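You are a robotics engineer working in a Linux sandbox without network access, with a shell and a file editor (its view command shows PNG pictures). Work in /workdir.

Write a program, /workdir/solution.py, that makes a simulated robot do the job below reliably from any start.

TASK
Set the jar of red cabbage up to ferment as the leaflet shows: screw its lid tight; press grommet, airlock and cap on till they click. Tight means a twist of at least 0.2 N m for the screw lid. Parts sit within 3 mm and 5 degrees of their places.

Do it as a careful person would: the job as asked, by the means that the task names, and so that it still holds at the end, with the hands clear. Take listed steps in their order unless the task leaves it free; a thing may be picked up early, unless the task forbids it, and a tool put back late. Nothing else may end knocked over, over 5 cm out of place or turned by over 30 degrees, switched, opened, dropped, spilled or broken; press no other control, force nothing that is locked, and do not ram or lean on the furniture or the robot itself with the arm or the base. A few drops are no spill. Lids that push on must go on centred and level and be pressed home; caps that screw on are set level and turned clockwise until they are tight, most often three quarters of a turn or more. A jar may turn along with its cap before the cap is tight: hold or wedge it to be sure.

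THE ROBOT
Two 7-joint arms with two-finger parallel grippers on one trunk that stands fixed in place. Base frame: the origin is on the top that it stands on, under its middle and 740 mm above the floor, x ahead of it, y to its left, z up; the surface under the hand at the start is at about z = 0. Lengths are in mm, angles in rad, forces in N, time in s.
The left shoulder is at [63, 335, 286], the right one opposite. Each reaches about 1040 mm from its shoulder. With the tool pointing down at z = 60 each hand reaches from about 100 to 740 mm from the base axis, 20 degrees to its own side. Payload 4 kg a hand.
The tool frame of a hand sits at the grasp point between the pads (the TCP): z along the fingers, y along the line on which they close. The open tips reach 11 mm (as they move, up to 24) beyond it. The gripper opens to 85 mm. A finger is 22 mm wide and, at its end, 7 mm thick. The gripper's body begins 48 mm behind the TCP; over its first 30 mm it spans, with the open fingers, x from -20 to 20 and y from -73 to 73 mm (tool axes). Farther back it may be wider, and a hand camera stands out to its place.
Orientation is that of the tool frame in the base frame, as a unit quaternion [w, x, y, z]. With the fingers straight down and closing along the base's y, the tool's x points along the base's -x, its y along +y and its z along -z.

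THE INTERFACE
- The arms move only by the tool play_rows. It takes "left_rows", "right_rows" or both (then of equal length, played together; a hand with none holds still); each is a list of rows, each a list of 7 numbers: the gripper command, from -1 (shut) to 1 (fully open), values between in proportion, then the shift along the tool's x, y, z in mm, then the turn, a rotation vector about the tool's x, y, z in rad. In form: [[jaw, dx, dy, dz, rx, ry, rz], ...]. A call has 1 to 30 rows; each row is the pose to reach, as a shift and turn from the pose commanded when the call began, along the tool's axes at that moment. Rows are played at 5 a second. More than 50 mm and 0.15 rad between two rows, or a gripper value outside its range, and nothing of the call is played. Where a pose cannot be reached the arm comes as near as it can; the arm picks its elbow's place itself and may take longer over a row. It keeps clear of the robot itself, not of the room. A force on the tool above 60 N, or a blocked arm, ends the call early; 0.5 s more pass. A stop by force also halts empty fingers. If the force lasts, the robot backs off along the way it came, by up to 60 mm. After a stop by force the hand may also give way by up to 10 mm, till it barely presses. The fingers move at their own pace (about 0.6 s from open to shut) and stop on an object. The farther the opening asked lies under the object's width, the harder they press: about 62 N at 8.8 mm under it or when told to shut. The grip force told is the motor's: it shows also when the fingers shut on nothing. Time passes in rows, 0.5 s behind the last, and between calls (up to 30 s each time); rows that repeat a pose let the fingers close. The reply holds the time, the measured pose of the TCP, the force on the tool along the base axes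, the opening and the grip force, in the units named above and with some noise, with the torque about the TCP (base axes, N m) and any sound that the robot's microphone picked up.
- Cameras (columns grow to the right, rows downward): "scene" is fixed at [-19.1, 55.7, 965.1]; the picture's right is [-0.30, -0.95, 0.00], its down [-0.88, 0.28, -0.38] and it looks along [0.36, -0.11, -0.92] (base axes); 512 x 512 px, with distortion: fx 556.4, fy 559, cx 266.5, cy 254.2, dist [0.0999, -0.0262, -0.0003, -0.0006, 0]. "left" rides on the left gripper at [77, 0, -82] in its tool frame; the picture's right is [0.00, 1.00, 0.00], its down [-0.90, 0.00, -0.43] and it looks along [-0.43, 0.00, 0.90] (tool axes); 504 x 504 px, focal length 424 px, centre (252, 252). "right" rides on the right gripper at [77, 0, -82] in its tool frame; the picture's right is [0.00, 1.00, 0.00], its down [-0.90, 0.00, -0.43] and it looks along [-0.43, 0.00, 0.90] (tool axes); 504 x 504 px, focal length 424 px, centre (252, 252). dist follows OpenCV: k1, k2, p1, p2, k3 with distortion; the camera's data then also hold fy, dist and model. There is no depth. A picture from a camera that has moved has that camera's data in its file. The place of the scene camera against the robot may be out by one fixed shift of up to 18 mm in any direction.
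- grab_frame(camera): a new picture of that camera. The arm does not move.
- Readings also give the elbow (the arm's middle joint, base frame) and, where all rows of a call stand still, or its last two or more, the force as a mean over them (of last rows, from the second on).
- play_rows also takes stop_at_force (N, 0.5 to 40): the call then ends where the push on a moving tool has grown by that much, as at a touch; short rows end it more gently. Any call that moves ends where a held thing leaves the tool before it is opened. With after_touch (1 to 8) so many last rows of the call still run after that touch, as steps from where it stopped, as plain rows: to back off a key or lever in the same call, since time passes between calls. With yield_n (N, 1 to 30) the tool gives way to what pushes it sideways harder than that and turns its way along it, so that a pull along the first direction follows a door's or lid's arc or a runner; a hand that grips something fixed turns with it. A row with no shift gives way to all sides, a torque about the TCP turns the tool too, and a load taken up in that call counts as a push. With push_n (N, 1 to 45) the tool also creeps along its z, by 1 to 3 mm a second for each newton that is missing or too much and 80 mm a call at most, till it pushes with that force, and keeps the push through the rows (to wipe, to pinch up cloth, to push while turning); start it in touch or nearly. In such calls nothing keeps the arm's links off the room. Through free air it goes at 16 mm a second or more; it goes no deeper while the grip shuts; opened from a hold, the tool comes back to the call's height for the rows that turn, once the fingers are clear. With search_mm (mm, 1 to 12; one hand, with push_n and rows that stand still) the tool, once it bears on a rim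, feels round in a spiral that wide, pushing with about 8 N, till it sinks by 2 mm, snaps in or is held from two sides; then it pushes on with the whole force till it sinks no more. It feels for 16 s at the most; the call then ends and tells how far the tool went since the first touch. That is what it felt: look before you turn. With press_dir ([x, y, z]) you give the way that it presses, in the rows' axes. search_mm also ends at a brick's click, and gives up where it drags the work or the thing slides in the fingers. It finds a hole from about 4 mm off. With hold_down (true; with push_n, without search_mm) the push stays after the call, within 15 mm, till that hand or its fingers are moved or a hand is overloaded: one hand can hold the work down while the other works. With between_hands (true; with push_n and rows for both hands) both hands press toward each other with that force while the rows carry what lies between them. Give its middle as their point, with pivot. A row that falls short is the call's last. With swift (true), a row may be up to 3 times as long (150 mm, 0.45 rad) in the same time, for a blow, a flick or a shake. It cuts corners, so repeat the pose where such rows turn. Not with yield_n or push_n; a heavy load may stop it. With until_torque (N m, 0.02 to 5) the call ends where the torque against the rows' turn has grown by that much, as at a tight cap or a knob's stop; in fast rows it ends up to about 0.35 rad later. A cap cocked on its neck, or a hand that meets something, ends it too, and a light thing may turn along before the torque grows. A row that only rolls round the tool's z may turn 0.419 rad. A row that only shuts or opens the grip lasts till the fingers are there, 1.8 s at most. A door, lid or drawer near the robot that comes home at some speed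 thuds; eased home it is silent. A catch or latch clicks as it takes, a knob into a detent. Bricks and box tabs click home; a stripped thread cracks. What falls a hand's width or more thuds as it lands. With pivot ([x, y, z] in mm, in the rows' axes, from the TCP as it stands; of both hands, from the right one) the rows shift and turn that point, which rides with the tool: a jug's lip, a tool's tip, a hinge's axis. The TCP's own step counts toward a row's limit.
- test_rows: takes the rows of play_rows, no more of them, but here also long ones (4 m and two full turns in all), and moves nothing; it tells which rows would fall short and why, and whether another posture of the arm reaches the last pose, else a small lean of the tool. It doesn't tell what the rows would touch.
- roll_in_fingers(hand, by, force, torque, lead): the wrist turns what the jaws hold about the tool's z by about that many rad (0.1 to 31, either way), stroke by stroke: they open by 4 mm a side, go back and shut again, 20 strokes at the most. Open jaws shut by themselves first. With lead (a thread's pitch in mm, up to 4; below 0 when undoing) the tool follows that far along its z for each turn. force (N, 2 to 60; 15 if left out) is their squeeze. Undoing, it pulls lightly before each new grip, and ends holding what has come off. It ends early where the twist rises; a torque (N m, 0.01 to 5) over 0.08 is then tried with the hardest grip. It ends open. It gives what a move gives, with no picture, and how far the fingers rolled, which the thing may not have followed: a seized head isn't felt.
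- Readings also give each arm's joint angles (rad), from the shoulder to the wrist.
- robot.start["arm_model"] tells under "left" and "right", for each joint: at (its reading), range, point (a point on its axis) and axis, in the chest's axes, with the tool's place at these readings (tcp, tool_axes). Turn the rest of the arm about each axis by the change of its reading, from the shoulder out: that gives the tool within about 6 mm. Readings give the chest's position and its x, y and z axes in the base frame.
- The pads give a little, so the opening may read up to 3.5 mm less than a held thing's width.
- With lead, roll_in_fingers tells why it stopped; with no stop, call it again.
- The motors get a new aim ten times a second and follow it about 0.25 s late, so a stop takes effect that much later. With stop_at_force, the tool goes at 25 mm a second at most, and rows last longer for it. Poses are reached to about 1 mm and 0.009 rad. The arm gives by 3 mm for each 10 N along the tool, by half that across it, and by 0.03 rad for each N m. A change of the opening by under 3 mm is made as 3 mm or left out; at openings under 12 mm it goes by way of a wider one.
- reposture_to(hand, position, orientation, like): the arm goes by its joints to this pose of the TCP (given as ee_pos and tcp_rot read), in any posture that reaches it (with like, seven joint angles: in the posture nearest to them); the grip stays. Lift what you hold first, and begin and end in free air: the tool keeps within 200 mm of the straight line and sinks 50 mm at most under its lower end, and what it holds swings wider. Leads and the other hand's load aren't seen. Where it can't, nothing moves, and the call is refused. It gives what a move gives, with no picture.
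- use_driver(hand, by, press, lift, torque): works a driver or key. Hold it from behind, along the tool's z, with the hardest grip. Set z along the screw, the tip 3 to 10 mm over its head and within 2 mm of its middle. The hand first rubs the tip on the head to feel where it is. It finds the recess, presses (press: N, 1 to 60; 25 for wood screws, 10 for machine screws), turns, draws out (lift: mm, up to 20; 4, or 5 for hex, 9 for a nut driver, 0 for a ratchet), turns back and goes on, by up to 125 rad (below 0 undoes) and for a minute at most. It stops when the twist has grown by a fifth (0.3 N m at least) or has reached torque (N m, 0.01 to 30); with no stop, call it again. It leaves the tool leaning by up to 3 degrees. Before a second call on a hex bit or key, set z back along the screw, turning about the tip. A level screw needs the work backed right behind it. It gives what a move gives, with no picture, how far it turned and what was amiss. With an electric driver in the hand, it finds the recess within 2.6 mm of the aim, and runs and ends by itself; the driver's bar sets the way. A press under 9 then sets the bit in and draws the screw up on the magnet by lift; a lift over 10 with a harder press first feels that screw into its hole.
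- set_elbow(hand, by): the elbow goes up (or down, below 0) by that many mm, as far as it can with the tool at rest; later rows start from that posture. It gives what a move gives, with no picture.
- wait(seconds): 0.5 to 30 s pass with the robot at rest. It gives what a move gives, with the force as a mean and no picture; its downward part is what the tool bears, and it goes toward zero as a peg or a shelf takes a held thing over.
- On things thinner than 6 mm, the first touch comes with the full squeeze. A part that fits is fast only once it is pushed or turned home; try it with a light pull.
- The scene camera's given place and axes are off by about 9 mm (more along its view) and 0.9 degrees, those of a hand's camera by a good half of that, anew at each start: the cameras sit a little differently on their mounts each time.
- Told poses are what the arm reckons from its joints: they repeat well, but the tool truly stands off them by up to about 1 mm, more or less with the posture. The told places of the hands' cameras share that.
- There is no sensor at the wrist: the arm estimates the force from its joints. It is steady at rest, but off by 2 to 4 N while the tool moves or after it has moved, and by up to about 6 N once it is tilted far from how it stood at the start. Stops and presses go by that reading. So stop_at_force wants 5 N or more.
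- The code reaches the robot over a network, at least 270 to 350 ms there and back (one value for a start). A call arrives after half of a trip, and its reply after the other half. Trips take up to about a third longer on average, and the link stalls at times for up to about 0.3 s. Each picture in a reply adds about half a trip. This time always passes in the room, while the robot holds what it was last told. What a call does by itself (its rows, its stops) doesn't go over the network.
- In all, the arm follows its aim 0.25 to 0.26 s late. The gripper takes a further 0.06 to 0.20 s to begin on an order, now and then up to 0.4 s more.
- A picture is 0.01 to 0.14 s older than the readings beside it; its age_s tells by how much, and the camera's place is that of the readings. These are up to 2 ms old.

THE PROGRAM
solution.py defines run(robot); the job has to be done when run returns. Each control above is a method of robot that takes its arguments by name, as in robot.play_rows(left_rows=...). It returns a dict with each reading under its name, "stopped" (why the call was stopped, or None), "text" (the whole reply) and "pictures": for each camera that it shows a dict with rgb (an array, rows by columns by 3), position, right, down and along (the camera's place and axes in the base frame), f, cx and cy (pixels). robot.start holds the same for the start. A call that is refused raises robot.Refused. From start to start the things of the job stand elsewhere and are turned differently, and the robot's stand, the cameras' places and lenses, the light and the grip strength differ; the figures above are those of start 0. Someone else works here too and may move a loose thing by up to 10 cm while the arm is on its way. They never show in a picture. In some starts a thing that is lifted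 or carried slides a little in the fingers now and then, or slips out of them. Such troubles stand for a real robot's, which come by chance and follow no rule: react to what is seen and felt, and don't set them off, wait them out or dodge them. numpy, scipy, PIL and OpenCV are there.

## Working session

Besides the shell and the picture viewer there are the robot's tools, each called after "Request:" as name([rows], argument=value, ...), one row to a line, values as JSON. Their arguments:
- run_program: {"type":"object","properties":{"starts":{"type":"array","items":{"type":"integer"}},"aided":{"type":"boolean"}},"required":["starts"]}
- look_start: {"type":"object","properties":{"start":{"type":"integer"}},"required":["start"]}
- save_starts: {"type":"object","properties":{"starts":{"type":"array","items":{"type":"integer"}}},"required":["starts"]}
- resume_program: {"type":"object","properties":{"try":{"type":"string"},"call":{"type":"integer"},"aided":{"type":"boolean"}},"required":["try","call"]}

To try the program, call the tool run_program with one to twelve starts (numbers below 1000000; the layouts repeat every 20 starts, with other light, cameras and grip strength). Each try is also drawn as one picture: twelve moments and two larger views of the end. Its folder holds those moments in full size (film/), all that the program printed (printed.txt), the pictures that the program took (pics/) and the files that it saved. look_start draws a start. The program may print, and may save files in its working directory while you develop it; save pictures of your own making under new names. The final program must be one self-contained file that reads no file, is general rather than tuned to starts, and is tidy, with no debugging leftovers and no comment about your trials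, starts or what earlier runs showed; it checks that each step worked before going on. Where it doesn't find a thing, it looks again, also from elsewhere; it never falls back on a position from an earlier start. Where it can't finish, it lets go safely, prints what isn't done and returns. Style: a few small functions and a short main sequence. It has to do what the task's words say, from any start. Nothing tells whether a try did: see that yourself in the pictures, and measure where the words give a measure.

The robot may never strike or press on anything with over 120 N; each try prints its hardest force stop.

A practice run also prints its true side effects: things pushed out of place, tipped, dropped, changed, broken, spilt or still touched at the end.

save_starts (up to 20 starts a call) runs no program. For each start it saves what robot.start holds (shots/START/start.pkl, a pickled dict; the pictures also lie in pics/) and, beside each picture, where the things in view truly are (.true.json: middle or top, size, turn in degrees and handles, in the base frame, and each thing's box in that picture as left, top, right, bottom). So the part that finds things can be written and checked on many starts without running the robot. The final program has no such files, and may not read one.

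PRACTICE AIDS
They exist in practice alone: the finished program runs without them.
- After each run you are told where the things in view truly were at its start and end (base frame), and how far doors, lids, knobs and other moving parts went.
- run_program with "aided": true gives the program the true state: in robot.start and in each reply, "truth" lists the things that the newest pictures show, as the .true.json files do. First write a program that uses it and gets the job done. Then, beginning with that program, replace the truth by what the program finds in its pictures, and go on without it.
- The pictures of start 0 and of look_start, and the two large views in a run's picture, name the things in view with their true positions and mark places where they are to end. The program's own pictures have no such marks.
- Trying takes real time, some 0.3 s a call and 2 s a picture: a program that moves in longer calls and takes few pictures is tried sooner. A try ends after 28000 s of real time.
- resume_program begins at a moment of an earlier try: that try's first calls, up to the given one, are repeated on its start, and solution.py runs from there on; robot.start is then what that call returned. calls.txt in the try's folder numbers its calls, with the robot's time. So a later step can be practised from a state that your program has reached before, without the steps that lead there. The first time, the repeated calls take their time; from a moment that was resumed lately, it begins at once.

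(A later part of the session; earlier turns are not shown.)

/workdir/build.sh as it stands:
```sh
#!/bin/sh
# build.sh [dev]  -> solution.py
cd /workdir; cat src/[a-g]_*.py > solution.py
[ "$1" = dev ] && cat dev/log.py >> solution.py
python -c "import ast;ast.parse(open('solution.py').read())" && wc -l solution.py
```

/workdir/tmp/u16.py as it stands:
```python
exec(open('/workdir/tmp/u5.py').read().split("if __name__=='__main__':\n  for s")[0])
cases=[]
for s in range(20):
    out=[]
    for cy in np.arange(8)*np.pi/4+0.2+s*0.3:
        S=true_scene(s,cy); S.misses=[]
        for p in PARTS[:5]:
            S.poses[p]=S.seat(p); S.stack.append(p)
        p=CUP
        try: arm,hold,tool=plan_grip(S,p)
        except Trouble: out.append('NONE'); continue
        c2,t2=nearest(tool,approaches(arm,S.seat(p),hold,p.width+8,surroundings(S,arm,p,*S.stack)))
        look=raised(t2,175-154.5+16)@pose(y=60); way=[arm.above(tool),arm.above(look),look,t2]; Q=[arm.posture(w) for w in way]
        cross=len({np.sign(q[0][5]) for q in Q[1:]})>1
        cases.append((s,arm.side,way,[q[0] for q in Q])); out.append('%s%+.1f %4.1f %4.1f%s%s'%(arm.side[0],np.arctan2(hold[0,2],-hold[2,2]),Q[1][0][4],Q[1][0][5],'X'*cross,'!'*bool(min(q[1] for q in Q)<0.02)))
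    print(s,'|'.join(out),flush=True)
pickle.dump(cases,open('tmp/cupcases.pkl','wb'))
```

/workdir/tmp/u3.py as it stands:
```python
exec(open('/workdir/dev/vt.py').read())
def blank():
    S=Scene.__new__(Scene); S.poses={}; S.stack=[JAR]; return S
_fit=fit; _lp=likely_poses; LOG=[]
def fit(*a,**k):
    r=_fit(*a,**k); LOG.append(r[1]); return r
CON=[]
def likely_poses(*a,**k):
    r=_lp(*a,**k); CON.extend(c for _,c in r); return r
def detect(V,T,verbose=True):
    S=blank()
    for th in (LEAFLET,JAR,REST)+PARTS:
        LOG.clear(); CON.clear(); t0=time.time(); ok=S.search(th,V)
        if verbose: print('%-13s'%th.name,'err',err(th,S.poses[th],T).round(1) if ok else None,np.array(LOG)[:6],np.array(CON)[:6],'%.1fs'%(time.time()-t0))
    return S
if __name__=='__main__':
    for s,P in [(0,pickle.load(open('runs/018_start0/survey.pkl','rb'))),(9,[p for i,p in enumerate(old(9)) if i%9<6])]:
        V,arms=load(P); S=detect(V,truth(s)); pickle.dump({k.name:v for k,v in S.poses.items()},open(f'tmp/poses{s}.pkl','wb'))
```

```bash
cd /workdir && cat src/c_things.py src/d_arm.py
```

```text
# ---------------------------------------------------------------- the things

def tinted(red, blue, within):
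    """Likeness to a hue, given as the logs of red and of blue over green."""
    return lambda shades: np.maximum(0, 1 - np.hypot(shades[..., 0] - shades[..., 1] - red,
                                                     shades[..., 2] - shades[..., 1] - blue) / within)


def standing_out(level, by):
    """How far a level from 0 to 255 lies over its surroundings, as a share of by."""
    level = np.uint8(np.clip(level, 0, 255))
    return np.clip((np.float32(level) - cv2.medianBlur(level, 121)) / by, 0, 1)


def white(shades):
    return standing_out(45 * shades.min(2), 12)


def milky(shades):
    return (white(shades) + standing_out(128 + 200 * (shades[..., 2] - shades[..., 1]), 30)) / 2


def black(shades):
    return tinted(0.03, -0.03, 0.35)(shades) * np.clip((4.9 - shades.max(2)) / 0.8, 0, 1)


def not_green(shades):
    return 4 * np.clip(shades[..., 0] - shades[..., 1], -0.25, 0.08)


def turned(attitude, yaws=YAWS):
    return [pose(rz=yaw) @ attitude for yaw in yaws]


@dataclass(frozen=True, eq=False)
class Thing:
    name: str
    shape: object
    colour: object
    face: float                 # height, in its own frame, at which it is widest
    attitudes: tuple            # lists of the ways it may lie
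    seat: float = 0.0           # its height over the table once home


@dataclass(frozen=True, eq=False, kw_only=True)
class Part(Thing):
    width: float                # where it is gripped
    squeeze: float              # how far under that width the fingers are asked
    pinches: tuple              # points (y, z) at which to grip it, the best first
    base: Thing                 # what it is centred on
    leans: tuple = (0.0, -0.25, 0.25)
    proud: float = 0.0          # how much higher it may rest before it is brought home
    drop: float = 0.0           # how far it may fall when let go
    press: float = None         # opening of the fingers that press it home


UPRIGHT = [pose()]
LEAFLET = Thing("leaflet", Edged(rectangle((0, 0), (134, 265), 210),
                                 (((76, 0, 128), (0, 0.468, 0), (10, 210, 148.5)),
                                  ((129, 0, 101), (0, 0.468, 0), (70, 210, 148.5)),
                                  ((100, 0, 10), (0, 0, 0), (100, 213, 12)))),
                not_green, 2, (turned(pose(), np.linspace(-0.3, 0.3, 13)),))
REST = Thing("drying rest", Edged(rectangle((-160, 8), (30, 8), 45) + rectangle((-20, 34), (20, 34), 45), (
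    ((-65, 0, 4), (0, 0, 0), (95, 45, 4)), ((0, 0, 17), (0, 0, 0), (20, 45, 17)),
    ((-111, 22, 8), (0, 0, 0), (46, 4, 8)), ((-111, -22, 8), (0, 0, 0), (46, 4, 8)))),
    tinted(0.33, -0.33, 0.45), 8, (turned(pose()),))
JAR = Thing("jar", Round(((57.7, 86, 86), (55.5, 83.5, 83.5), (39, 106, 106), (36.2, 103, 103),
                          (38.8, 132.5, 132.5), (33.8, 138.7, 138.7), (31.2, 139, 139)), clear=True,
                         bulk=((58, 0, 88), (50, 88, 98), (40, 98, 140))),
            tinted(0.4, 0.2, 0.5), 85, (UPRIGHT,))
JAR_RIM = 140.0
WIDE_LEANS = (0.0, -0.25, 0.25, -0.5, 0.5)
GRID = Part("press grid", Round(((28.9, 0, 3.6), (23.9, 3.6, 3.6), (5.9, 3.6, 28.5), (3.6, 31, 31)), hollow=23),
            white, 3.8, (UPRIGHT,), width=12, squeeze=4, pinches=((0, 19),), base=JAR, seat=105)
WEIGHT = Part("weight", Round(((27.9, 1.2, 11.1), (11.9, 11.1, 25), (6.4, 25, 25))),
              tinted(-0.25, 0.3, 0.4), 11, (UPRIGHT,), width=24, squeeze=5, pinches=((0, 20.5),), base=GRID, seat=109)
RING = Part("sealing ring", Hoop(((38.7, 0, 6.8),), clear=True, hollow=33.8),
            tinted(0.78, -0.25, 0.45), 6.4, ([pose(z=16)], UPRIGHT), width=5, squeeze=5,
            pinches=((36, 1), (36, 6.5), (36, 8)), base=JAR, seat=134, leans=(0.0,), proud=8, drop=14)
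LID = Part("screw lid", Round(((42.1, 0, 24.1), (20, 24.1, 44), (8.3, 44, 44))),
           tinted(-0.43, -0.31, 0.36), 24, (UPRIGHT,), width=40, squeeze=10, pinches=((0, 34),),
           base=RING, seat=120, proud=7)
GROMMET = Part("grommet", Round(((12.9, 8, 18), (5.1, 17, 17)), bulk=((12.9, 7, 16.9),)),
               black, 17, ([pose(z=27)],), width=26, squeeze=8, pinches=((0, 15.5),),
               base=LID, seat=157, proud=3, press=0)
CUP = Part("airlock cup", Round(((18, 23.5, 71), (14.8, 71, 71), (17, 21.5, 21.5), (4.4, 1.4, 21))),
           milky, 47, tuple(turned(pose(-47, 0, 18, ry=np.pi / 2), yaws) for yaws in np.split(YAWS, 2)),
           width=36, squeeze=4, pinches=((0, 42), (0, 52), (0, 24)),
           base=LID, seat=154.5, leans=(1.0, 1.25, 0.8, 1.57, -0.8, -1.0, -1.25, -1.57), proud=5, press=22)
FLOAT = Part("float", Round(((10.9, 0.5, 32.7), (10.1, 34, 34))),
             tinted(0.51, -0.77, 0.42), 30, (UPRIGHT,), width=22, squeeze=4, pinches=((0, 31),),
             base=CUP, seat=187, leans=WIDE_LEANS, drop=20)
CAP = Part("airlock cap", Round(((21.6, 1, 13.5), (20, 15, 15))),
           tinted(0.17, -0.9, 0.7), 13, (UPRIGHT,), width=43, squeeze=4, pinches=((0, 10),),
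           base=CUP, seat=214.5, leans=WIDE_LEANS, proud=5, press=12)
PARTS = (GRID, WEIGHT, RING, LID, GROMMET, CUP, FLOAT, CAP)

POLE = Solid(pose(-75, 0, 405, ry=-0.25), 20, 310)
ROBOT_SOLIDS = [POLE, Solid(pose(z=42), 54, 43), Solid(pose(-5, 0, 56), 85, 28, 56),
                Solid(pose(60, 330, 170), 52, 170), Solid(pose(60, -330, 170), 52, 170)]


# ---------------------------------------------------------------- the arms

UPPER_ARM, FOREARM, WRIST_TO_TCP = 420.8, 314.4, 309.5
JOINT_LIMITS = np.array([3.05, 2.2, 3.05, 2.53, 3.05, 2.04, 3.05])
TRAVEL_HEIGHT = 340.0


class Arm:
    """One arm, its gripper and its camera."""

    def __init__(self, robot, side):
        self.robot, self.side = robot, side
        self.sign = 1 if side == "left" else -1
        self.shoulder = np.array([60.0, 330.0 * self.sign, 285.8])
        self.opening = 85.0         # as last asked
        self.load = None            # pose of the held part in the tool's frame
        self.source = None          # pose of the tool where it took that part
        self.mount = None           # pose of the camera in the tool's frame
        self.clicks = 0
        self.read(robot.start, np.eye(4))

    def read(self, reply, aim):
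        """Take in the readings; the aim is the pose that the next rows start from."""
        place, quat, self.force, self.torque, self.width, self.squeeze = (
            np.array(reply[f"{self.side}_{key}"], float) for key in
            ("ee_pos", "tcp_rot", "contact_force", "ft_torque", "gripper_width", "grasp_force"))
        self.pose = pose(*place, *Rotation.from_quat(np.roll(quat, -1)).as_rotvec())
        self.clicks += "snap" in str(reply.get("heard"))
        lag = step_of(inverse(aim) @ self.pose)
        self.aim = self.pose if reply.get("stopped") or length(lag[:3]) > 2.5 or length(lag[3:]) > 0.02 else aim

    def holds(self):
        return self.squeeze > 2.5 and self.width > 2

    def posture(self, tool):
        """Joint angles, elbow up, for a pose of the tool, and the least margin to a limit or to the pole."""
        reach = apply(tool, -WRIST_TO_TCP * UP) - self.shoulder
        bend = (reach @ reach - UPPER_ARM ** 2 - FOREARM ** 2) / (2 * UPPER_ARM * FOREARM)
        elbow = np.arccos(np.clip(bend, -1, 1))
        lift = np.arctan2(length(reach[:2]), reach[2]) - np.arctan2(
            FOREARM * np.sin(elbow), UPPER_ARM + FOREARM * np.cos(elbow))
        wrist = pose(ry=-lift - elbow) @ pose(rz=-azimuth(reach)) @ tool
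        joints = np.array([-azimuth(reach), lift, 0, elbow, azimuth(wrist[:, 2]), np.arccos(wrist[2, 2]),
                           np.arctan2(-wrist[2, 1], wrist[2, 0])])
        joints[::2] *= self.sign
        forearm = np.linspace(apply(pose(rz=azimuth(reach)) @ pose(ry=lift), UPPER_ARM * UP), reach, 12)
        off_pole = POLE.distance(self.shoulder + forearm).min() / 100 - 0.5
        return joints, min(*(JOINT_LIMITS - np.abs(joints)), elbow - 0.25, joints[5] - 0.25, off_pole)

    def tool_at(self, joints):
        yaw, lift, _, elbow, twist, bend, roll = joints * self.sign ** np.arange(1, 8)
        return (pose(*self.shoulder, rz=-yaw) @ pose(ry=lift) @ pose(z=UPPER_ARM, ry=elbow)
                @ pose(z=FOREARM, rz=twist) @ pose(ry=bend) @ pose(z=WRIST_TO_TCP, rz=roll + np.pi))

    def above(self, tool):
        """The pose at travelling height over a pose, drawn in where it would be out of reach."""
        high = raised(tool, max(0.0, TRAVEL_HEIGHT - tool[2, 3]))
        reach = apply(high, -WRIST_TO_TCP * UP) - self.shoulder
        high[:2, 3] -= reach[:2] * max(0.0, 1 - np.sqrt(700 ** 2 - reach[2] ** 2) / length(reach[:2]))
        return high

    def outward(self, place, by=0.0):
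        """Fingers down at a place, with the camera on the side away from the shoulder and then turned on."""
        return pointing(place, azimuth(place - self.shoulder) + by)

    def play(self, steps, **options):
        """Play rows of a shift and a turn in the tool's axes, at the opening last asked; tells of a stop."""
        rows = [[self.opening / 42.5 - 1, *map(float, step)] for step in steps]
        reply = self.robot.play_rows(**{f"{self.side}_rows": rows}, **options)
        self.read(reply, self.aim @ pose(*steps[-1]))
        return bool(reply["stopped"])

    def bear_down(self, force):
        self.play(np.zeros((8, 6)), push_n=force)
        self.aim = self.pose

    def grip(self, opening):
        self.opening = opening
        self.play(np.zeros((4, 6)))

    def glide(self, target):
        """Go straight to a pose through free air, easing in and out."""
        for _ in range(3):
            step = step_of(inverse(self.aim) @ target)
            count = 2 + int(max(length(step[:3]) / 28, length(step[3:]) / 0.08))
            self.play(np.outer(np.r_[1 - np.cos(np.linspace(0, np.pi, count + 1)[1:]), 2] / 2, step))
            if length(self.force) > 25:
                raise Trouble("the hand met something")
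            if length((self.aim - target)[:3, 3]) < 0.3:
                return
        raise Trouble("the arm fell short")

    def lower(self, height, slack):
        """Go slowly down to a height or to a touch, twice if that comes more than slack too soon; gives the rest."""
        for _ in range(2):
            step = np.r_[(height - self.aim[2, 3]) * self.aim[2, :3], 0, 0, 0]
            self.play(np.linspace(0, step, 2 + min(29, int(length(step) / 3)))[1:], stop_at_force=6)
            if self.pose[2, 3] < height + slack:
                break
        return self.pose[2, 3] - height

    def feel_in(self):
        """Feel round on a rim till the load sinks in."""
        self.play(np.zeros((3, 6)), push_n=10, search_mm=4, press_dir=(-self.aim[2, :3]).tolist())
        self.aim = self.pose

    def rise(self, by):
        """Ease off what the hand bears on and go straight up."""
        self.play(np.outer(np.linspace(0.1, 1, 10) ** 2, np.r_[by * self.aim[2, :3], 0, 0, 0]))

    def swing(self, target, splits=2):
        """Go up to travelling height and by the joints to a pose there, in halves if that is refused."""
        if self.pose[2, 3] < TRAVEL_HEIGHT - 5:
            self.glide(self.above(self.aim))
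        quat = np.roll(Rotation.from_matrix(target[:3, :3]).as_quat(), 1)
        try:
            self.read(self.robot.reposture_to(hand=self.side, position=target[:3, 3].tolist(), orientation=quat.tolist(),
                                              like=self.posture(target)[0].tolist()), target)
        except self.robot.Refused:
            if not splits:
                raise
            for stop in self.above(self.tool_at((self.posture(self.aim)[0] + self.posture(target)[0]) / 2)), target:
                self.swing(stop, splits - 1)

    def park(self):
        place = np.array([280.0, 600.0 * self.sign, 380.0])
        if length(self.pose[:3, 3] - place) > 10:
            self.swing(self.outward(place))

    def look(self):
        return View(self, self.robot.grab_frame(camera=self.side)["pictures"][self.side])
```

```bash
cd /workdir && cat src/e_scene.py src/f_plan.py
```

```text
# ---------------------------------------------------------------- keeping track

SEEN = 0.22                     # least share of a thing's outline that counts as seeing it


def top_of(thing):
    return max(high for _, _, high in thing.shape.cylinders)


def radius_of(thing):
    return thing.shape.cylinders[0][0]


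def middle(thing, where):
    """Level axes at a thing's middle."""
    return pose(*apply(where, thing.face * UP))


def sliding(thing, where, by):
    """The spread of a thing that can only slide and turn on its support."""
    turns = isinstance(thing.shape, Edged) or tilt(where) > 0.5
    return by, by, 0, 0, 0, turns * by / (100 if isinstance(thing.shape, Edged) else 40)


def coloured(thing, where, views, hiders):
    """Whether a part's colour shows just inside its rim."""
    if thing not in PARTS:
        return True
    radius, _, high = thing.shape.cylinders[0]
    points = apply(where, (radius - 2.4) * np.column_stack([np.cos(YAWS), np.sin(YAWS), 0 * YAWS]) + high * UP)
    tints = np.hstack([view.tints(thing.colour, points, hiders) for view in views])
    return tints.sum() > 0.12 * len(tints)


def match(thing, where, by, views, hiders, rounds=12):
    """Slide a thing by some mm till its outline fits; the score counts only if its colour is there too."""
    where, score = fit(thing.shape, where, middle(thing, where), sliding(thing, where, by), views, hiders, rounds)
    return where, score * coloured(thing, where, views, hiders)


def simplest(thing, where, frame, spreads, views, hiders, margin):
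    """Fit a thing within a small spread, and within a wide one only if that is better by a margin."""
    small, wide = (fit(thing.shape, where, frame, spread, views, hiders, 15) for spread in spreads)
    return wide if wide[1] > small[1] + margin else small


class Scene:
    """Where everything was last seen."""

    def __init__(self, robot):
        self.arms = [Arm(robot, "left"), Arm(robot, "right")]
        self.refused = robot.Refused
        self.poses = {}
        self.stack = [JAR]
        self.fast = set()           # parts on the jar that are not to be taken off again
        self.misses = []            # things that a close look did not bear out, and where

    def solids(self, *but):
        return ROBOT_SOLIDS + [solid for thing, where in self.poses.items() if thing not in but
                               for solid in thing.shape.solids(where)]

    def hiders(self, thing):
        return self.solids(*(self.stack[:self.stack.index(thing)] if thing in self.stack else []), thing)

    def seat(self, part):
        return pose(*self.poses[part.base][:2, 3], part.seat)

    def top(self):
        return max(thing.seat + top_of(thing) for thing in self.stack)

    def put(self, thing, where):
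        """Note a thing's pose; what is on the jar moves as one."""
        self.poses[thing] = where
        for other in self.stack * (thing in self.stack):
            self.poses[other] = pose(*where[:2, 3], other.seat)

    def lose(self, thing):
        """Forget where a thing is, so that it is searched for."""
        for lost in self.stack if thing in self.stack else [thing]:
            self.poses.pop(lost, None)

    def doubt(self, thing):
        """Forget where a thing is, and think less of that place from now on."""
        self.misses.append((thing, self.poses[thing]))
        self.lose(thing)

    def refit(self, thing, view, by):
        """Find a thing within some mm of its last place."""
        where, score = match(thing, self.poses[thing], by, [view], self.hiders(thing))
        if score < SEEN:
            self.doubt(thing)
            raise Trouble(f"the {thing.name} is not where it was")
        self.put(thing, where)

    def check_ends(self, part, view):
        """Make sure which way a part points that lies on its side."""
        ways = self.poses[part], self.poses[part] @ pose(z=2 * part.face, rx=np.pi)
        (_, score), (other, rival) = (match(part, way, 6, [view], self.hiders(part)) for way in ways)
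        if rival > max(score + 0.03, SEEN):
            self.put(part, other)
            raise Trouble("it lies the other way round")

    def search(self, thing, views):
        """Look for a thing anywhere on the table; tells whether it was found."""
        hiders, found = self.hiders(thing), []
        for attitudes in [[pose(z=thing.seat)]] if thing in self.stack else thing.attitudes:
            for where, contrast in likely_poses(thing, attitudes, views, hiders):
                where, score = match(thing, where, 5, views, hiders, 9)
                misses = sum(other is thing and length((place - where)[:3, 3]) < 20 for other, place in self.misses)
                if score > 0.6 * SEEN:
                    found.append((score * contrast * 0.3 ** misses, where))
        if found:
            _, where = max(found, key=lambda candidate: candidate[0])
            spread = (3, 3, 5, 0.12, 0.12, 0.05) if thing in PARTS and thing not in self.stack else np.zeros(6)
            self.put(thing, simplest(thing, where, middle(thing, where), (sliding(thing, where, 2), spread), views,
                                     hiders, 0.15)[0])
        return bool(found)

    def make_room(self, arm):
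        self.arms[self.arms[0] is arm].park()

    def true_up(self, arm, views):
        """Turn a camera about the pads so that its views agree on where the things are."""
        step, _ = align([(thing.shape, where, view.tool, view, self.hiders(thing)) for view in views if view.arm is arm
                         for thing, where in self.poses.items()], (0, 0, 0, 0.012, 0.012, 0.005), 9)
        arm.mount = inverse(pose(*step)) @ arm.mount

    def search_all(self, views):
        self.search(LEAFLET, views)
        any(self.search(thing, views) for thing in (LID, RING, JAR) if thing in self.stack)
        for thing in (REST, *PARTS):
            if thing not in self.stack:
                self.search(thing, views)

    def survey(self, shift):
        """Look round with the free hands and find the jar and all that is not yet on it."""
        views, untried = [], [arm for arm in self.arms if arm.mount is None]
        for arm in self.arms:
            if arm.load is None:
                self.make_room(arm)
                arm.grip(85)
                for yaw in np.linspace(-2.6, 2.6, 6):
                    arm.swing(arm.outward(np.array([290 - shift, (130 - shift) * arm.sign, TRAVEL_HEIGHT]), yaw))
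                    views.append(arm.look())
                if arm in untried:
                    calibrate(arm, views[-6:])
        self.search_all(views)
        if untried:
            for arm in untried:
                self.true_up(arm, views)
            self.search_all(views)

    def find(self, *things):
        """Look round, from other places if need be, till the things are found."""
        for shift in (0, 70, -70, None):
            missing = [thing.name for thing in things if thing not in self.poses]
            if missing and shift is None:
                raise Missing("not found: " + ", ".join(missing))
            if missing:
                self.survey(shift)


# ---------------------------------------------------------------- choosing how to hold the hand

LOOK_RISE = 90.0
WORST_STRAIN = 10.0


def hand_balls(opening):
    """The hand as balls (x, y, z, radius) in the tool's frame."""
    balls = [(83, 0, -95, 24), (0, 0, -63, 20)] + [(0, 0, z, 46) for z in range(-125, -330, -40)]
    for side in (-1, 1):
        balls += [(55, 28 * side, -150, 22), (0, 25 * side, -63, 20), (0, side * (43 + 0.12 * opening), -63, 20)]
        for behind, radius in ((3.5, 3.5), (12, 3.5), (22, 6.5), (38, 9), (59, 15)):
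            balls += [(x * max(0, 11 - radius), side * (opening / 2 + radius), fingertip(opening) - behind, radius)
                      for x in (-1, 0, 1)]
    return np.array(balls)


def surroundings(scene, arm, *but):
    """What a hand has to keep off: the things, the table, the other arm and the neighbours' places."""
    sides = [where[1, 3] for where in scene.poses.values()]
    return scene.solids(*but) + [
        Solid(pose(z=-50), 2000, 2000, 50), Solid(pose(60, -330 * arm.sign, 400), 60, 400),
        Solid(pose(350, min(sides) - 220, 0), 250, 100, 270), Solid(pose(350, max(sides) + 260, 0), 250, 100, 270),
        Solid(pose(700, 0, 0), 60, 2000, 270)]


def rooms(tool, stops, balls, solids):
    """How near the hand comes to each solid on a way through some places, its attitude kept."""
    way = np.vstack([np.linspace(start, end, 7) for start, end in zip(stops, stops[1:])])
    points = way[:, None] + balls[:, :3] @ tool[:3, :3].T
    return np.array([np.min(solid.distance(points) - balls[:, 3]) for solid in solids])


def strain(arm, tool, balls, solids):
    """How awkward it is to come down to a pose: joints near their limits, little room, a leaning hand."""
    stops = tool, raised(tool, LOOK_RISE), arm.above(tool)
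    margin = min(arm.posture(stop)[1] for stop in stops)
    if margin < 0.04:
        return np.inf
    room = rooms(tool, [stop[:3, 3] for stop in stops], balls, solids)
    return np.sum(np.exp(-room / 10) + 2 * np.maximum(0, 0.5 - room)) + 0.05 / margin + 0.5 * tilt(tool)


def approaches(arm, where, hold, opening, solids):
    """The tool's poses round a part's axis that are at hold in the part's frame, each with its strain."""
    balls, tools = hand_balls(opening), [where @ pose(rz=yaw) @ hold for yaw in YAWS]
    return [(cost, tool) for tool in tools if (cost := strain(arm, tool, balls, solids)) < WORST_STRAIN]


def turn_between(one, other):
    return np.arccos(np.clip((np.sum(one[:3, :3] * other[:3, :3]) - 1) / 2, -1, 1))


def nearest(tool, choices):
    """The easiest of some approaches for a tool that comes from a pose, and its cost."""
    return min(((cost + 0.4 * turn_between(tool, other), other) for cost, other in choices),
               key=lambda pair: pair[0], default=(np.inf, None))


def holds_on(part):
    """The tool's poses in the part's frame at which it can be gripped, each with a handicap."""
    for rank, (y, z) in enumerate(part.pinches):
        for order, lean in enumerate(part.leans):
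            yield 1.5 * rank + 0.25 * order, (pointing((0, y, z + 6 * abs(np.sin(lean))), 0, lean)
                                              @ pose(z=6 - fingertip(part.width)))


def plan_grip(scene, part):
    """The arm, the hold and the tool's pose that suit best both where the part lies and where it is to go."""
    options = []
    for arm in scene.arms:
        by_jar = surroundings(scene, arm, part, *scene.stack)
        on_jar = length((scene.poses[part] - scene.poses[JAR])[:2, 3]) < 15
        around = by_jar if on_jar else surroundings(scene, arm, part)
        for handicap, hold in holds_on(part):
            takings = approaches(arm, scene.poses[part], hold, part.width + 14, around)
            settings = takings and approaches(arm, scene.seat(part), hold, part.width + 8, by_jar)
            options += [(handicap + cost + nearest(tool, settings)[0], arm, hold, tool) for cost, tool in takings]
    cost, *choice = min(options, key=lambda option: option[0], default=[np.inf])
    if cost == np.inf:
        scene.doubt(part)
        raise Trouble(f"no room to take the {part.name}")
    return choice


def carry(scene, arm, part, target):
    """Bring a part to a pose of the tool: straight across where the way is free, else by way of travelling height."""
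    corner = raised(arm.aim, max(0.0, target[2, 3] - arm.aim[2, 3]))
    balls = np.vstack([hand_balls(part.width), np.r_[apply(arm.load, part.face * UP), 45]])
    way = [raised(target, 15) * share + corner * (1 - share) for share in np.linspace(0, 1, 6)]
    if (turn_between(corner, target) < 0.3 and min(arm.posture(stop)[1] for stop in way) > 0.03 and
            rooms(corner, [corner[:3, 3], target[:3, 3]], balls, surroundings(scene, arm, part)).min() > 10):
        arm.glide(corner)
    else:
        arm.swing(arm.above(target))
    arm.glide(target)
```

```bash
cd /workdir && cat src/g_steps.py
```

```text
# ---------------------------------------------------------------- the steps

TRIES = 7
LID_PUSH = 36.0
LID_TWIST = 0.55                # N m, leaving room for the error of the reading


def take(scene, part):
    """Pick a part up, looking twice on the way down; gives the arm that holds it."""
    arm, hold, tool = plan_grip(scene, part)
    on_part = inverse(scene.poses[part]) @ tool
    scene.make_room(arm)
    arm.swing(arm.above(tool))
    arm.opening = part.width + 14
    for rise, doubt in ((LOOK_RISE, 6), (30, 2)):
        arm.glide(raised(tool, rise))
        view = arm.look()
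        if tilt(scene.poses[part]) > 1:
            scene.check_ends(part, view)
        scene.refit(part, view, doubt)
        tool = scene.poses[part] @ on_part
    come_down(arm, tool, part.width + 14)
    arm.grip(part.width - part.squeeze)
    if not arm.holds() or not -part.squeeze - 2 < arm.width - part.width < 6:
        arm.grip(part.width + 14)
        raise Trouble("the grip did not take")
    arm.load, arm.source = inverse(hold), tool
    arm.glide(raised(tool, LOOK_RISE))
    return arm


def put_back(scene, arm, part):
    """Set a held part down where it was taken."""
    scene.make_room(arm)
    arm.swing(arm.above(arm.source))
    arm.glide(raised(arm.source, 30))
    arm.lower(arm.source[2, 3] - 8, 16)
    arm.grip(part.width + 14)
    arm.load, scene.poses[part] = None, arm.pose @ arm.load
    arm.rise(60)


def check_grip(arm):
    if not arm.holds():
        raise Trouble("it slipped out of the fingers")


def check_load(scene, arm, part):
    """Look at how a part sits in the fingers; gives the view."""
    check_grip(arm)
    view = arm.look()
    squash = np.diag([1, (arm.width + 0.7) / part.width if arm.width < part.width - 2 else 1, 1, 1])
    where, score = simplest(part, view.tool @ arm.load @ squash, view.tool @ pose(z=15),
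                            ((0.7, 0.5, 0.7, 0, 0.002, 0), (5, 0.7, 5, 0.01, 0.08, 0.01)), [view], [], 0.1)
    if score > SEEN:
        arm.load = inverse(view.tool) @ where @ inverse(squash)
    scene.poses[part] = view.tool @ arm.load
    return view


def aimed(tool, load, seat):
    """The tool's pose, turned no more than need be, that has its load upright on a seat."""
    tool = pose(0, 0, 0, *np.cross((tool @ load)[:3, 2], UP)) @ tool
    return pose(*(seat - tool @ load)[:3, 3]) @ tool


def seat_by_feel(arm, part, height):
    """Lower a part till it rests, and check that the tool then stands at about the height expected."""
    allowed = part.proud + part.drop + 2
    if arm.lower(height - 8, allowed + 8) < 1.5:
        raise Trouble("there is nothing under it")
    if part.press is not None and arm.pose[2, 3] > height + part.proud:
        arm.feel_in()
    check_grip(arm)
    if arm.pose[2, 3] > height + allowed:
        raise Trouble(f"it stuck {arm.pose[2, 3] - height:.0f} mm too high")


def set_on(scene, arm, part):
    """Carry a part over the jar, line it up by eye, lower it by feel and let go."""
    check_grip(arm)
    _, tool = nearest(arm.aim, approaches(arm, scene.seat(part), inverse(arm.load), part.width + 8,
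                                          surroundings(scene, arm, part, *scene.stack)))
    if tool is None:
        raise Trouble("no way to the jar in this grip")
    entry = scene.top() - part.seat
    scene.make_room(arm)
    asides = [pose(-55, 0, -62)] if tilt(tool) < 0.55 else [pose(y=60), pose(y=-60)]
    carry(scene, arm, part, max((raised(tool, entry + 16) @ aside for aside in asides),
                                key=lambda stop: min(arm.posture(stop)[1], arm.posture(arm.above(stop))[1])))
    scene.refit(part.base, check_load(scene, arm, part), 6)
    arm.glide(raised(aimed(tool, arm.load, scene.seat(part)), entry + 16))
    check_load(scene, arm, part)
    tool = aimed(tool, arm.load, scene.seat(part))
    arm.glide(raised(tool, entry + 14))
    seat_by_feel(arm, part, tool[2, 3])
    arm.grip(part.width + 8)
    if part is RING:
        shed_ring(arm)
    arm.load, scene.poses[part] = None, scene.seat(part)
    scene.stack.append(part)
    arm.glide(raised(arm.aim, entry + 25))


def shed_ring(arm):
    """The ring may cling to the inner finger: dip that into the neck and twist it free."""
    arm.lower(JAR_RIM - 6 + fingertip(arm.width), np.inf)
    arm.play(np.outer((1, 1, 0, -1, -1, 0, 0), (0, 0, 0, 0, 0, 0.12)))


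def sits(part, off, lean, loose):
    """Whether a part is home, or loosely in its place and ready to be brought home."""
    if loose:
        return length(off[:2]) < 6 and off[2] < 2.5 + part.proud and lean < 6.5 / radius_of(part)
    return length(off[:2]) < (2.7 if part is FLOAT else 4) and off[2] < 2.5 and lean < 0.07


def inspect(scene, arm, part, loose, yaw=0.0):
    """Check from above, and if need be from another side, that a part sits on the jar.

    Gives the pose of the tool over its seat, at the table's height, and how far its top is off sideways.
    """
    proud, top = part.proud * loose, top_of(part) * UP
    spreads = (1.5, 1.5, 0.5 + proud / 2, 0, 0, 0), (5, 5, 6, 0.12, 0.12, 0)
    for turn in (yaw, -1.0):
        scene.find(JAR)
        tool = arm.outward(apply(scene.seat(part), top + (proud + 55) * UP), turn)
        scene.make_room(arm)
        arm.swing(arm.above(tool))
        arm.opening = 85
        arm.glide(tool)
        view = arm.look()
        if LID in scene.fast:
            scene.refit(CUP if part is FLOAT else LID, view, 6)
        seat = scene.seat(part)
        where, score = simplest(part, raised(seat, proud / 2), middle(part, seat), spreads, [view], scene.hiders(part),
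                                0.1 if loose else 0.2)
        seen = score > SEEN and coloured(part, where, [view], scene.hiders(part))
        off = apply(where, top) - apply(seat, top)
        if seen and sits(part, off, tilt(where), loose):
            tool[:3, 3] = *seat[:2, 3], 0
            return tool, off[:2]
        if turn == yaw and LID not in scene.fast:
            scene.lose(JAR)
    if part not in scene.fast and (loose or part not in FINISH):
        scene.stack.remove(part)
        scene.poses[part] = where
        if not seen:
            scene.lose(part)
    raise Trouble("it does not sit right")


def over(scene, arm, part, yaw=0.0):
    """The tool's pose, at the table's height, over a part that sits loosely on the jar."""
    tool, off = inspect(scene, arm, part, True, yaw)
    return pose(*off / 2) @ tool


def come_down(arm, tool, opening):
    """Bring the fingers, at an opening, down round something."""
    arm.opening = opening
    arm.glide(raised(tool, 28))
    if arm.lower(tool[2, 3], 2.5) > 2.5:
        raise Trouble("the fingers met something on the way down")


def settle_ring(scene, arm, ring):
    """Centre the ring by closing the fingers round it and its ledge, one way and then across."""
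    tool = raised(over(scene, arm, ring, 0.8), ring.seat - 3 + fingertip(77))
    for turn in (0.0, np.pi / 2):
        come_down(arm, tool @ pose(rz=turn), 85)
        arm.grip(76.5)
        arm.grip(85)
        arm.rise(28)


def yielding(arm, rest):
    """A shift in the tool's axes that gives way to a sideways force."""
    return np.clip(0.2 * (arm.force - rest)[:2], -1, 1) @ arm.pose[:2, :3]


def press(scene, arm, part):
    """Push a part home with the fingertips."""
    tool = over(scene, arm, part)
    home = part.seat + top_of(part) + fingertip(part.press)
    arm.opening = part.press
    arm.glide(raised(tool, home + part.proud + 8))
    rest, clicks = arm.force, arm.clicks
    arm.lower(home - 3, 20)
    for _ in range(16):
        if arm.clicks > clicks or arm.force[2] - rest[2] > 49:
            break
        arm.play(np.outer((0.5, 1, 1), np.r_[yielding(arm, rest) + 2.2 * UP, 0, 0, 0]))
    gap = arm.pose[2, 3] - home
    arm.rise(60)
    if arm.clicks == clicks and abs(gap) > 1.5:
        raise Trouble("it did not click")
    scene.fast.add(part)


def centre_float(scene, arm, part):
    """If the float hangs off the middle, slide it over with a light touch of the shut fingertips."""
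    tool, off = inspect(scene, arm, part, True)
    scene.fast.add(part)
    if length(off) > 2:
        touch = part.seat + top_of(part) + fingertip(0)
        arm.opening = 0
        arm.glide(pose(*off / 2, touch + 12) @ tool)
        arm.lower(touch - 5, 12)
        arm.bear_down(5)
        arm.play(np.outer((0.3, 0.6, 1, 1), np.r_[-off @ arm.pose[:2, :3], 0, 0, 0]))
        arm.rise(40)


def bears_twist(arm):
    """Turn on in small steps; tells whether the lid stands a twist well over the one asked."""
    arm.bear_down(LID_PUSH)
    for _ in range(6):
        arm.play(np.outer((0.5, 1, 1, 1), (0, 0, 0, 0, 0, 0.035)), push_n=LID_PUSH)
        if arm.torque[2] > LID_TWIST:
            return True
    return False


def turn_lid(arm):
    """Half a turn clockwise, bearing down so that the jar stays put; tells whether the lid came tight."""
    rest = arm.force
    arm.bear_down(LID_PUSH)
    for _ in range(3):
        give = yielding(arm, rest)
        stopped = arm.play([np.r_[give * min(1, row / 4), 0, 0, 0.05 * row] for row in range(1, 21)],
                           push_n=LID_PUSH, until_torque=0.4)
        if (stopped or arm.torque[2] > LID_TWIST) and bears_twist(arm):
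            return True
    return False


def screw(scene, arm, lid):
    """Screw the lid tight, stroke by stroke."""
    tool = raised(over(scene, arm, lid, 1.7), lid.seat + 32 + fingertip(lid.width))
    scene.fast.add(lid)
    for _ in range(6):
        come_down(arm, tool, lid.width + 16)
        arm.grip(lid.width - 12)
        check_grip(arm)
        tight = turn_lid(arm)
        arm.bear_down(1)
        arm.grip(lid.width + 16)
        arm.rise(30)
        if tight:
            return
        angle = step_of(inverse(tool) @ arm.pose)[5] % (2 * np.pi)
        arm.play(np.linspace(0, (0, 0, 0, 0, 0, -angle), 13)[1:])
    raise Trouble("it did not come tight")


FINISH = {RING: settle_ring, LID: screw, GROMMET: press, CUP: press, FLOAT: centre_float, CAP: press}


def fit_part(scene, part):
    """Carry on with a part from where it is now: in the open, in a hand or on the jar."""
    arm = next((arm for arm in scene.arms if arm.load is not None), None)
    scene.find(LEAFLET, JAR, part)
    if part not in scene.stack:
        arm = arm or take(scene, part)
        set_on(scene, arm, part)
    arm = arm or scene.arms[int(scene.poses[JAR][1, 3] > 0)]
    if part in FINISH:
        FINISH[part](scene, arm, part)
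    inspect(scene, arm, part, False)


def recover(scene, part, let_go):
    """Lift the hands clear; forget a part that has fallen, and if told so put back one that is still held."""
    for arm in scene.arms:
        if arm.pose[2, 3] < TRAVEL_HEIGHT - 60:
            arm.rise(60)
        if arm.load is not None and not arm.holds():
            arm.load = None
            scene.lose(part)
        if arm.load is not None and let_go:
            put_back(scene, arm, part)


def persist(scene, part):
    """Try a part several times, now and then with a new grip; tells whether it is on."""
    for count in range(TRIES):
        try:
            if count:
                recover(scene, part, count % 3 == 0)
            fit_part(scene, part)
            return True
        except (Trouble, scene.refused) as trouble:
            print(f"{part.name}: {trouble}")
            if isinstance(trouble, Missing):
                break
    return False


def withdraw(scene, part):
    """Let go safely and take the hands away."""
    for _ in range(3):
        try:
            recover(scene, part, True)
            for arm in scene.arms:
                arm.park()
            return
        except (Trouble, scene.refused) as trouble:
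            print(f"Withdrawing: {trouble}")


def run(robot):
    scene = Scene(robot)
    for index, part in enumerate(PARTS):
        if not persist(scene, part):
            print("Not done:", ", ".join(left.name for left in PARTS[index:]))
            break
    withdraw(scene, part)
```

```bash
cd /workdir && sed -i 's/def swing(self, target, splits=2)/def swing(self, target, splits=3)/' src/d_arm.py && ./build.sh dev && cat dev/log.py && nproc && (time python tmp/u16.py) 2>&1 | tail -30
```

```text
1259 solution.py


# ================================================================ DEV ONLY
import pickle, time, traceback
np.set_printoptions(suppress=True, precision=1, linewidth=200)
_L = open('log.txt', 'w'); _PICS = []; _S = {'T': {}, 'n': 0, 'clock': 0, 'scene': None}
def _log(*a): print('%3d %5.0f' % (_S['n'], _S['clock']), *a, file=_L, flush=True)
_TN={'leaflet':'leaflet','drying rest':'drying rest','jar':'jar of red cabbage','press grid':'press grid','weight':'stoneware weight','sealing ring':'sealing ring','screw lid':'screw lid','grommet':'grommet','airlock cup':'airlock cup','float':'float','airlock cap':'airlock cap'}
_MID={'leaflet':(96.5,0,133),'drying rest':(-65,0,17),'jar':(0,0,70),'press grid':(0,0,15.5),'weight':(0,0,12.5),'sealing ring':(0,0,3.2),'screw lid':(0,0,22),'grommet':(0,0,9),'airlock cup':(0,0,35.5),'float':(0,0,17),'airlock cap':(0,0,7.5)}
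_THINGS = (LEAFLET, JAR, REST) + PARTS
def _err(th, W):
    t = _S['T'].get(_TN[th.name])
    return (apply(W, np.array(_MID[th.name], float)) - t['centre'], 'true', t['centre'], 'tilt', t['tilt']) if t else ('?',)
class _Robot:
    def __init__(s, r): s.r = r; s.start = r.start; s.Refused = r.Refused
    def __getattr__(s, name):
        f = getattr(s.r, name)
        def call(**k):
            _S['n'] += 1
            try: rep = f(**k)
            except s.r.Refused as e:
                _log('  REFUSED', name, str(e)[:200]); raise
            _S['clock'] = rep.get('clock', _S['clock'])
            if name == 'grab_frame':
                t = rep.get('truth') or []
                t = t.get('things', t) if isinstance(t, dict) else t
                _S['T'] = {x['name']: x for x in t if 'centre' in x and not (x['name'] == 'leaflet' and not (abs(x['centre'][1]) < 300 and x['centre'][0] < 600))}
                A = [a for a in _S['scene'].arms if a.side == k['camera']][0]
                p = dict(rep['pictures'][A.side]); p.update(side=A.side, p=A.pose[:3, 3], R=A.pose[:3, :3], w=float(A.width), truth=t, n=_S['n'], load=A.load,
                                                           poses={t.name: w.copy() for t, w in _S['scene'].poses.items()}, stack=[t.name for t in _S['scene'].stack])
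                _PICS.append(p)
            else:
                h = k.get('hand') or ('left' if 'left_rows' in k else 'right')
                o = {a: b for a, b in k.items() if a in ('push_n', 'stop_at_force', 'search_mm')}
                x = {a: b for a, b in rep.items() if not a.startswith(('left', 'right', 'chest')) and a not in ('text', 'clock', 'truth', 'pictures', 'stopped')}
                _log('   .', name[:4], h[0], np.array(rep[h + '_ee_pos']), 'F', np.array(rep[h + '_contact_force']), 'Tz', rep[h + '_ft_torque'][2], 'w', rep[h + '_gripper_width'], 'g%d' % rep[h + '_grasp_force'],
                     'q', np.array(rep[h + '_joint angles'])[[2, 6]], ','.join(a[:4] for a in o), rep.get('heard', ''), (rep['stopped'] or '').split('): ')[-1][:(150 if 'search_mm' in k else 36)])
            return rep
        return call
_fit = fit
def fit(shape, where, frame, spread, views, hiders, rounds=12):
    r = _fit(shape, where, frame, spread, views, hiders, rounds)
    if rounds == 15: _S['two'] = _S.get('two', '') + '/%d' % (100 * r[1])
    return r
_match = match
def match(thing, where, by, views, hiders, rounds=12):
    r = _match(thing, where, by, views, hiders, rounds); _S.pop('two', '')
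    if len(views) > 1: _S['sc'] = _S.get('sc', '') + ' %d' % (100 * r[1])
    else: _note([thing], where, None, by, r)
    return r
_simplest = simplest
def simplest(thing, where, frame, spreads, views, hiders, *m):
    _S['two'] = ''
    r = _simplest(thing, where, frame, spreads, views, hiders, *m)
    if len(views) == 1: _note([thing], where, frame, spreads, r)
    _S.pop('two', '')
    return r
def _note(th, where, frame, spread, r):
    if 1:
        _log('fit', 'pic%d' % (len(_PICS) - 1), th[0].name, '%.2f' % r[1] + _S.pop('two', ''), 'moved', (r[0] - where)[:3, 3], 'tilt %.1f' % np.degrees(tilt(r[0])), 'err', *_err(th[0], r[0]))
        _PICS[-1].setdefault('fits', []).append((th[0].name, where, frame, spread, r[0], r[1]))
def _wrap(name, owner=None):
    f = getattr(owner, name) if owner else globals()[name]
    def g(*a, **k):
        _log('>>', name, *[getattr(x, 'name', getattr(x, 'side', '')) for x in a])
        try: r = f(*a, **k)
        except Trouble as e:
            _log('!!', name, e); raise
        if isinstance(r, float): _log('<<', name, '%.1f' % r)
        return r
    if owner: setattr(owner, name, g)
    else: globals()[name] = g
for _n in ('take', 'set_on', 'screw', 'press', 'inspect', 'put_back', 'settle_ring', 'centre_float'):
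    if _n in globals(): _wrap(_n)
FINISH = {k: globals()[v.__name__] for k, v in FINISH.items()}
_wrap('survey', Scene)
_search = Scene.search
def _s(self, th, views, *a):
    r = _search(self, th, views, *a); W = self.poses.get(th); _log('search', th.name, None if W is None else (apply(W, np.array(_MID[th.name], float)), round(float(np.degrees(tilt(W))))), _S.pop('sc', '')); return r
Scene.search = _s
_init = Scene.__init__
def _i(self, robot): _init(self, robot); _S['scene'] = self
Scene.__init__ = _i
_run = run
def run(robot):
    try: _run(_Robot(robot))
    except Exception: _log(traceback.format_exc()); print(traceback.format_exc()[-600:])
    finally: pickle.dump(_PICS, open('pics.pkl', 'wb'))
# RESUME = number of parts already on the jar when a try is resumed
import os
def _resume(n, skip):
    global PARTS_TODO
    init = Scene.__init__
    def i(self, robot):
        init(self, robot); self.stack = [JAR] + list(PARTS[:n]); self.fast = set(PARTS[3:min(n, skip)])
        for a in self.arms:
            a.opening = float(a.width)
            if a.pose[2, 3] < 280: a.rise(40)
    Scene.__init__ = i
    fp = fit_part
    globals()['fit_part'] = lambda scene, part: None if part in PARTS[:skip] else fp(scene, part)
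def _offset(**offs):
    f = aimed
    def g(tool, load, seat):
        for p in PARTS:
            if abs(seat[2, 3] - p.seat) < 0.01 and p.name.split()[-1] in offs: seat = pose(*offs[p.name.split()[-1]]) @ seat
        return f(tool, load, seat)
    globals()['aimed'] = g
2
0 l-1.2  1.0  1.7|l-1.2  1.0  1.7!|r-1.2  0.8  1.9|r+1.2  0.7  1.9|r+1.2  0.7  1.9|l+1.0 -1.1  1.2|r+1.2  0.7  1.9|l-1.6 -1.7  1.5
1 l+1.0  0.9  1.6|l+1.2  1.1  1.7|r+1.2  0.8  1.8|r+1.2  0.8  1.8|r+1.0  0.7  1.7|l+1.2 -1.1  1.5|r+1.2  0.8  1.8|r+1.2  0.8  1.8
2 l+1.0  1.0  1.5|r+1.6  1.2  1.7!|r+1.6  1.2  1.7!|r+1.0 -0.8  1.9|r+1.2  0.9  1.8|l+1.0 -0.9  1.5|r+1.2  1.1  1.6|l+1.0  1.0  1.5
3 l+1.2 -0.9  1.7|r+1.6  1.2  1.8!|r+1.6  1.2  1.8!|r+1.2  1.0  1.6|r+1.2  1.0  1.6|r+1.2  1.0  1.6|r+1.2  1.0  1.6|l+1.0  0.9  1.5
4 r+1.6  1.0  1.9|r-1.6  1.2  2.0|r-1.6  1.2  2.0|r+1.6  1.0  1.9|l+1.0 -0.9  1.4|r+1.0  0.8  1.7|r+1.0  0.9  1.5|l+1.0  0.9  1.5
5 r+1.6  0.9  1.9!|r+1.2  0.8  1.8!|r+1.2  0.8  1.8!|r+1.2  0.8  1.8!|l+1.0 -1.0  1.3|r+1.2  0.8  1.8!|r+1.6  0.9  1.9!|r+1.6  0.9  1.9!
6 l+1.2 -1.1  1.5|r+1.2  0.8  1.8|r+1.0  0.7  1.7|l+1.0 -1.0  1.4|r+1.0  0.7  1.7|r+1.2  0.8  1.8|l+1.2  1.1  1.7|l+1.0  0.9  1.6
7 r-1.6  1.2  1.9|r+1.2  0.9  1.7|r+1.0  0.8  1.6|l+1.0 -1.0  1.4|r+1.2  0.9  1.7|l+1.0  1.0  1.5|l+1.0  1.0  1.5|r+1.6  1.0  1.9
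8 r+1.0  0.9  1.4|l-1.2 -1.2  1.5|l+1.2 -1.2  1.5|l+1.2 -1.2  1.5|r+1.6  1.0  1.8!|l+1.0  1.0  1.3|r+1.2  0.9  1.7|r+1.2  0.9  1.7
9 r-1.6  1.3  1.8|r-1.6  1.3  1.8|r-1.2  1.1  1.6|r+1.2  1.0  1.6|l+1.0  1.0  1.5|l+1.0  1.0  1.5|l+1.2 -0.9  1.7|r-1.6  1.3  1.8
10 r+1.2  0.8  1.8!|l-1.6 -1.4  1.7|l+1.2 -1.2  1.5|r+1.0  0.7  1.7|r+1.0  0.7  1.7|r+1.2  0.8  1.8!|r+1.6  0.9  1.9!|r+1.2  0.8  1.8!
11 r+1.0  0.7  1.8|l+1.0 -1.0  1.4|r+1.2  0.9  1.7|r+1.2  0.9  1.7|l+1.0  1.0  1.5|r+1.6  1.0  1.8|r+1.6  1.0  1.8|r+1.2  0.9  1.7
12 r+1.6  1.0  1.8!|l+1.0 -1.0  1.4|r+1.0  0.8  1.6|l+1.0  1.1  1.3|l+1.0  1.0  1.5|r+1.2  0.9  1.7|r+1.2  0.9  1.7|r+1.0  0.7  1.7
13 l+1.2 -1.3  1.4|l+1.6  1.3  1.9|l-1.6 -1.6  1.5|l-1.6  1.1  1.9!|r+1.6  0.7  2.0|l+1.0  0.9  1.6|r+1.0  0.6  1.8|r+1.2  0.7  1.9
14 l+1.2 -1.1  1.5|r+1.2  0.9  1.7|r-1.2  1.0  1.7|r+1.6  1.0  1.8|l+1.2  1.3  1.4|r+1.0  1.0  1.4|r+1.0  0.7  1.7|r+1.2  0.9  1.7
15 r+1.2  0.9  1.7|r+1.0  0.8  1.6|l+1.0  1.0  1.5|l+1.0  1.0  1.5|l+1.2  1.1  1.6|r+1.6  1.0  1.9|r+1.6  1.0  1.9|r+1.0  0.8  1.6
16 r+1.2  0.9  1.7|r+1.6  0.9  1.9!|l+1.0  0.9  1.6|r+1.6  0.9  1.9!|r+1.6  0.9  1.9!|r+1.2  0.9  1.7|r+1.0  0.7  1.8|l+1.0 -1.0  1.4
17 l+1.6  1.3  1.8|l-1.6 -1.5  1.6|r+1.2  0.9  1.7|r+1.0  0.8  1.6|r+1.2  0.9  1.7|l-1.2 -1.2  1.5|l+1.2 -1.2  1.5|l+1.2 -1.2  1.5
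18 r+1.0  0.6  1.8|l+1.2  1.1  1.7|l+1.0  0.9  1.6|NONE|r+1.6  0.7  1.9|r+1.0  0.6  1.8|r+1.6  0.7  1.9|l+1.2 -1.3  1.4
19 r+1.0  0.5  1.8|r+1.2  0.6  1.9!|l-1.6 -1.7  1.5|l-1.6 -1.7  1.5|l+1.0 -0.8  1.6|l+1.2 -1.3  1.4|l-1.6 -1.7  1.5|l-1.6 -1.7  1.5

real	4m23.843s
user	4m23.603s
sys	0m0.220s
```

```bash
cd /workdir && cat tmp/u5.py tmp/u16.py; cat dev/lg.sh
```

```text
exec(open('/workdir/tmp/u3.py').read().split("if __name__")[0]); exec(open('/workdir/src/f_plan.py').read())
class FR: pass
def true_scene(s,cupyaw=0):
    S=blank(); T=truth(s); r=FR(); r.start=pickle.load(open(f'shots/{s}/start.pkl','rb')); S.arms=[Arm(r,'left'),Arm(r,'right')]
    for th in (LEAFLET,JAR,REST)+PARTS:
        t=T.get(TN[th.name])
        if t is None: continue
        R=pose(rz=np.radians(t['yaw']+90)) if th in(LEAFLET,REST) else pose(rz=cupyaw)@pose(ry=np.pi/2) if th is CUP else pose()
        S.poses[th]=pose(*t['centre'])@R@pose(*-np.array(MID[th.name]))
    return S
def describe(arm,hold,tool):
    return '%s yaw%4.0f lean%5.2f'%(arm.side[0],np.degrees(azimuth(tool[:,0])),np.arctan2(hold[0,2],-hold[2,2]))
if __name__=='__main__':
  for s in range(20):
    S=true_scene(s); out=[]; t0=time.time()
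    for p in PARTS:
        if p not in S.poses: continue
        if p is not CUP:
            try:
                arm,hold,tool=plan_grip(S,p); c=strain(arm,tool,hand_balls(p.width+14),surroundings(S,arm,p)); t=turn_between(tool,nearest(tool,approaches(arm,S.seat(p),hold,p.width+8,surroundings(S,arm,p,*S.stack)))[1]); out.append('%s%+.1f:%.1f%s'%(arm.side[0],np.arctan2(hold[0,2],-hold[2,2]),c,'T' if t>.1 else '')+('z%.0f'%tool[2,3] if p is RING else ''))
            except Trouble: out.append('NONE')
        S.poses[p]=S.seat(p); S.stack.append(p)
    print(s,' '.join(out),'%.0fs'%(time.time()-t0))
exec(open('/workdir/tmp/u5.py').read().split("if __name__=='__main__':\n  for s")[0])
cases=[]
for s in range(20):
    out=[]
    for cy in np.arange(8)*np.pi/4+0.2+s*0.3:
        S=true_scene(s,cy); S.misses=[]
        for p in PARTS[:5]:
            S.poses[p]=S.seat(p); S.stack.append(p)
        p=CUP
        try: arm,hold,tool=plan_grip(S,p)
        except Trouble: out.append('NONE'); continue
        c2,t2=nearest(tool,approaches(arm,S.seat(p),hold,p.width+8,surroundings(S,arm,p,*S.stack)))
        look=raised(t2,175-154.5+16)@pose(y=60); way=[arm.above(tool),arm.above(look),look,t2]; Q=[arm.posture(w) for w in way]
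        cross=len({np.sign(q[0][5]) for q in Q[1:]})>1
        cases.append((s,arm.side,way,[q[0] for q in Q])); out.append('%s%+.1f %4.1f %4.1f%s%s'%(arm.side[0],np.arctan2(hold[0,2],-hold[2,2]),Q[1][0][4],Q[1][0][5],'X'*cross,'!'*bool(min(q[1] for q in Q)<0.02)))
    print(s,'|'.join(out),flush=True)
pickle.dump(cases,open('tmp/cupcases.pkl','wb'))
#!/bin/sh
# lg.sh RUN from to : full log between call numbers;  lg.sh RUN : summary
f=$(ls -d /workdir/runs/$1*)/log.txt
if [ -z "$2" ]; then grep -v '    \. ' $f | grep -v -e ' >> inspect' | cut -c1-130; else awk -v a=$2 -v b=$3 '$1>=a && $1<=b' $f | cut -c1-${4:-150}; fi
```

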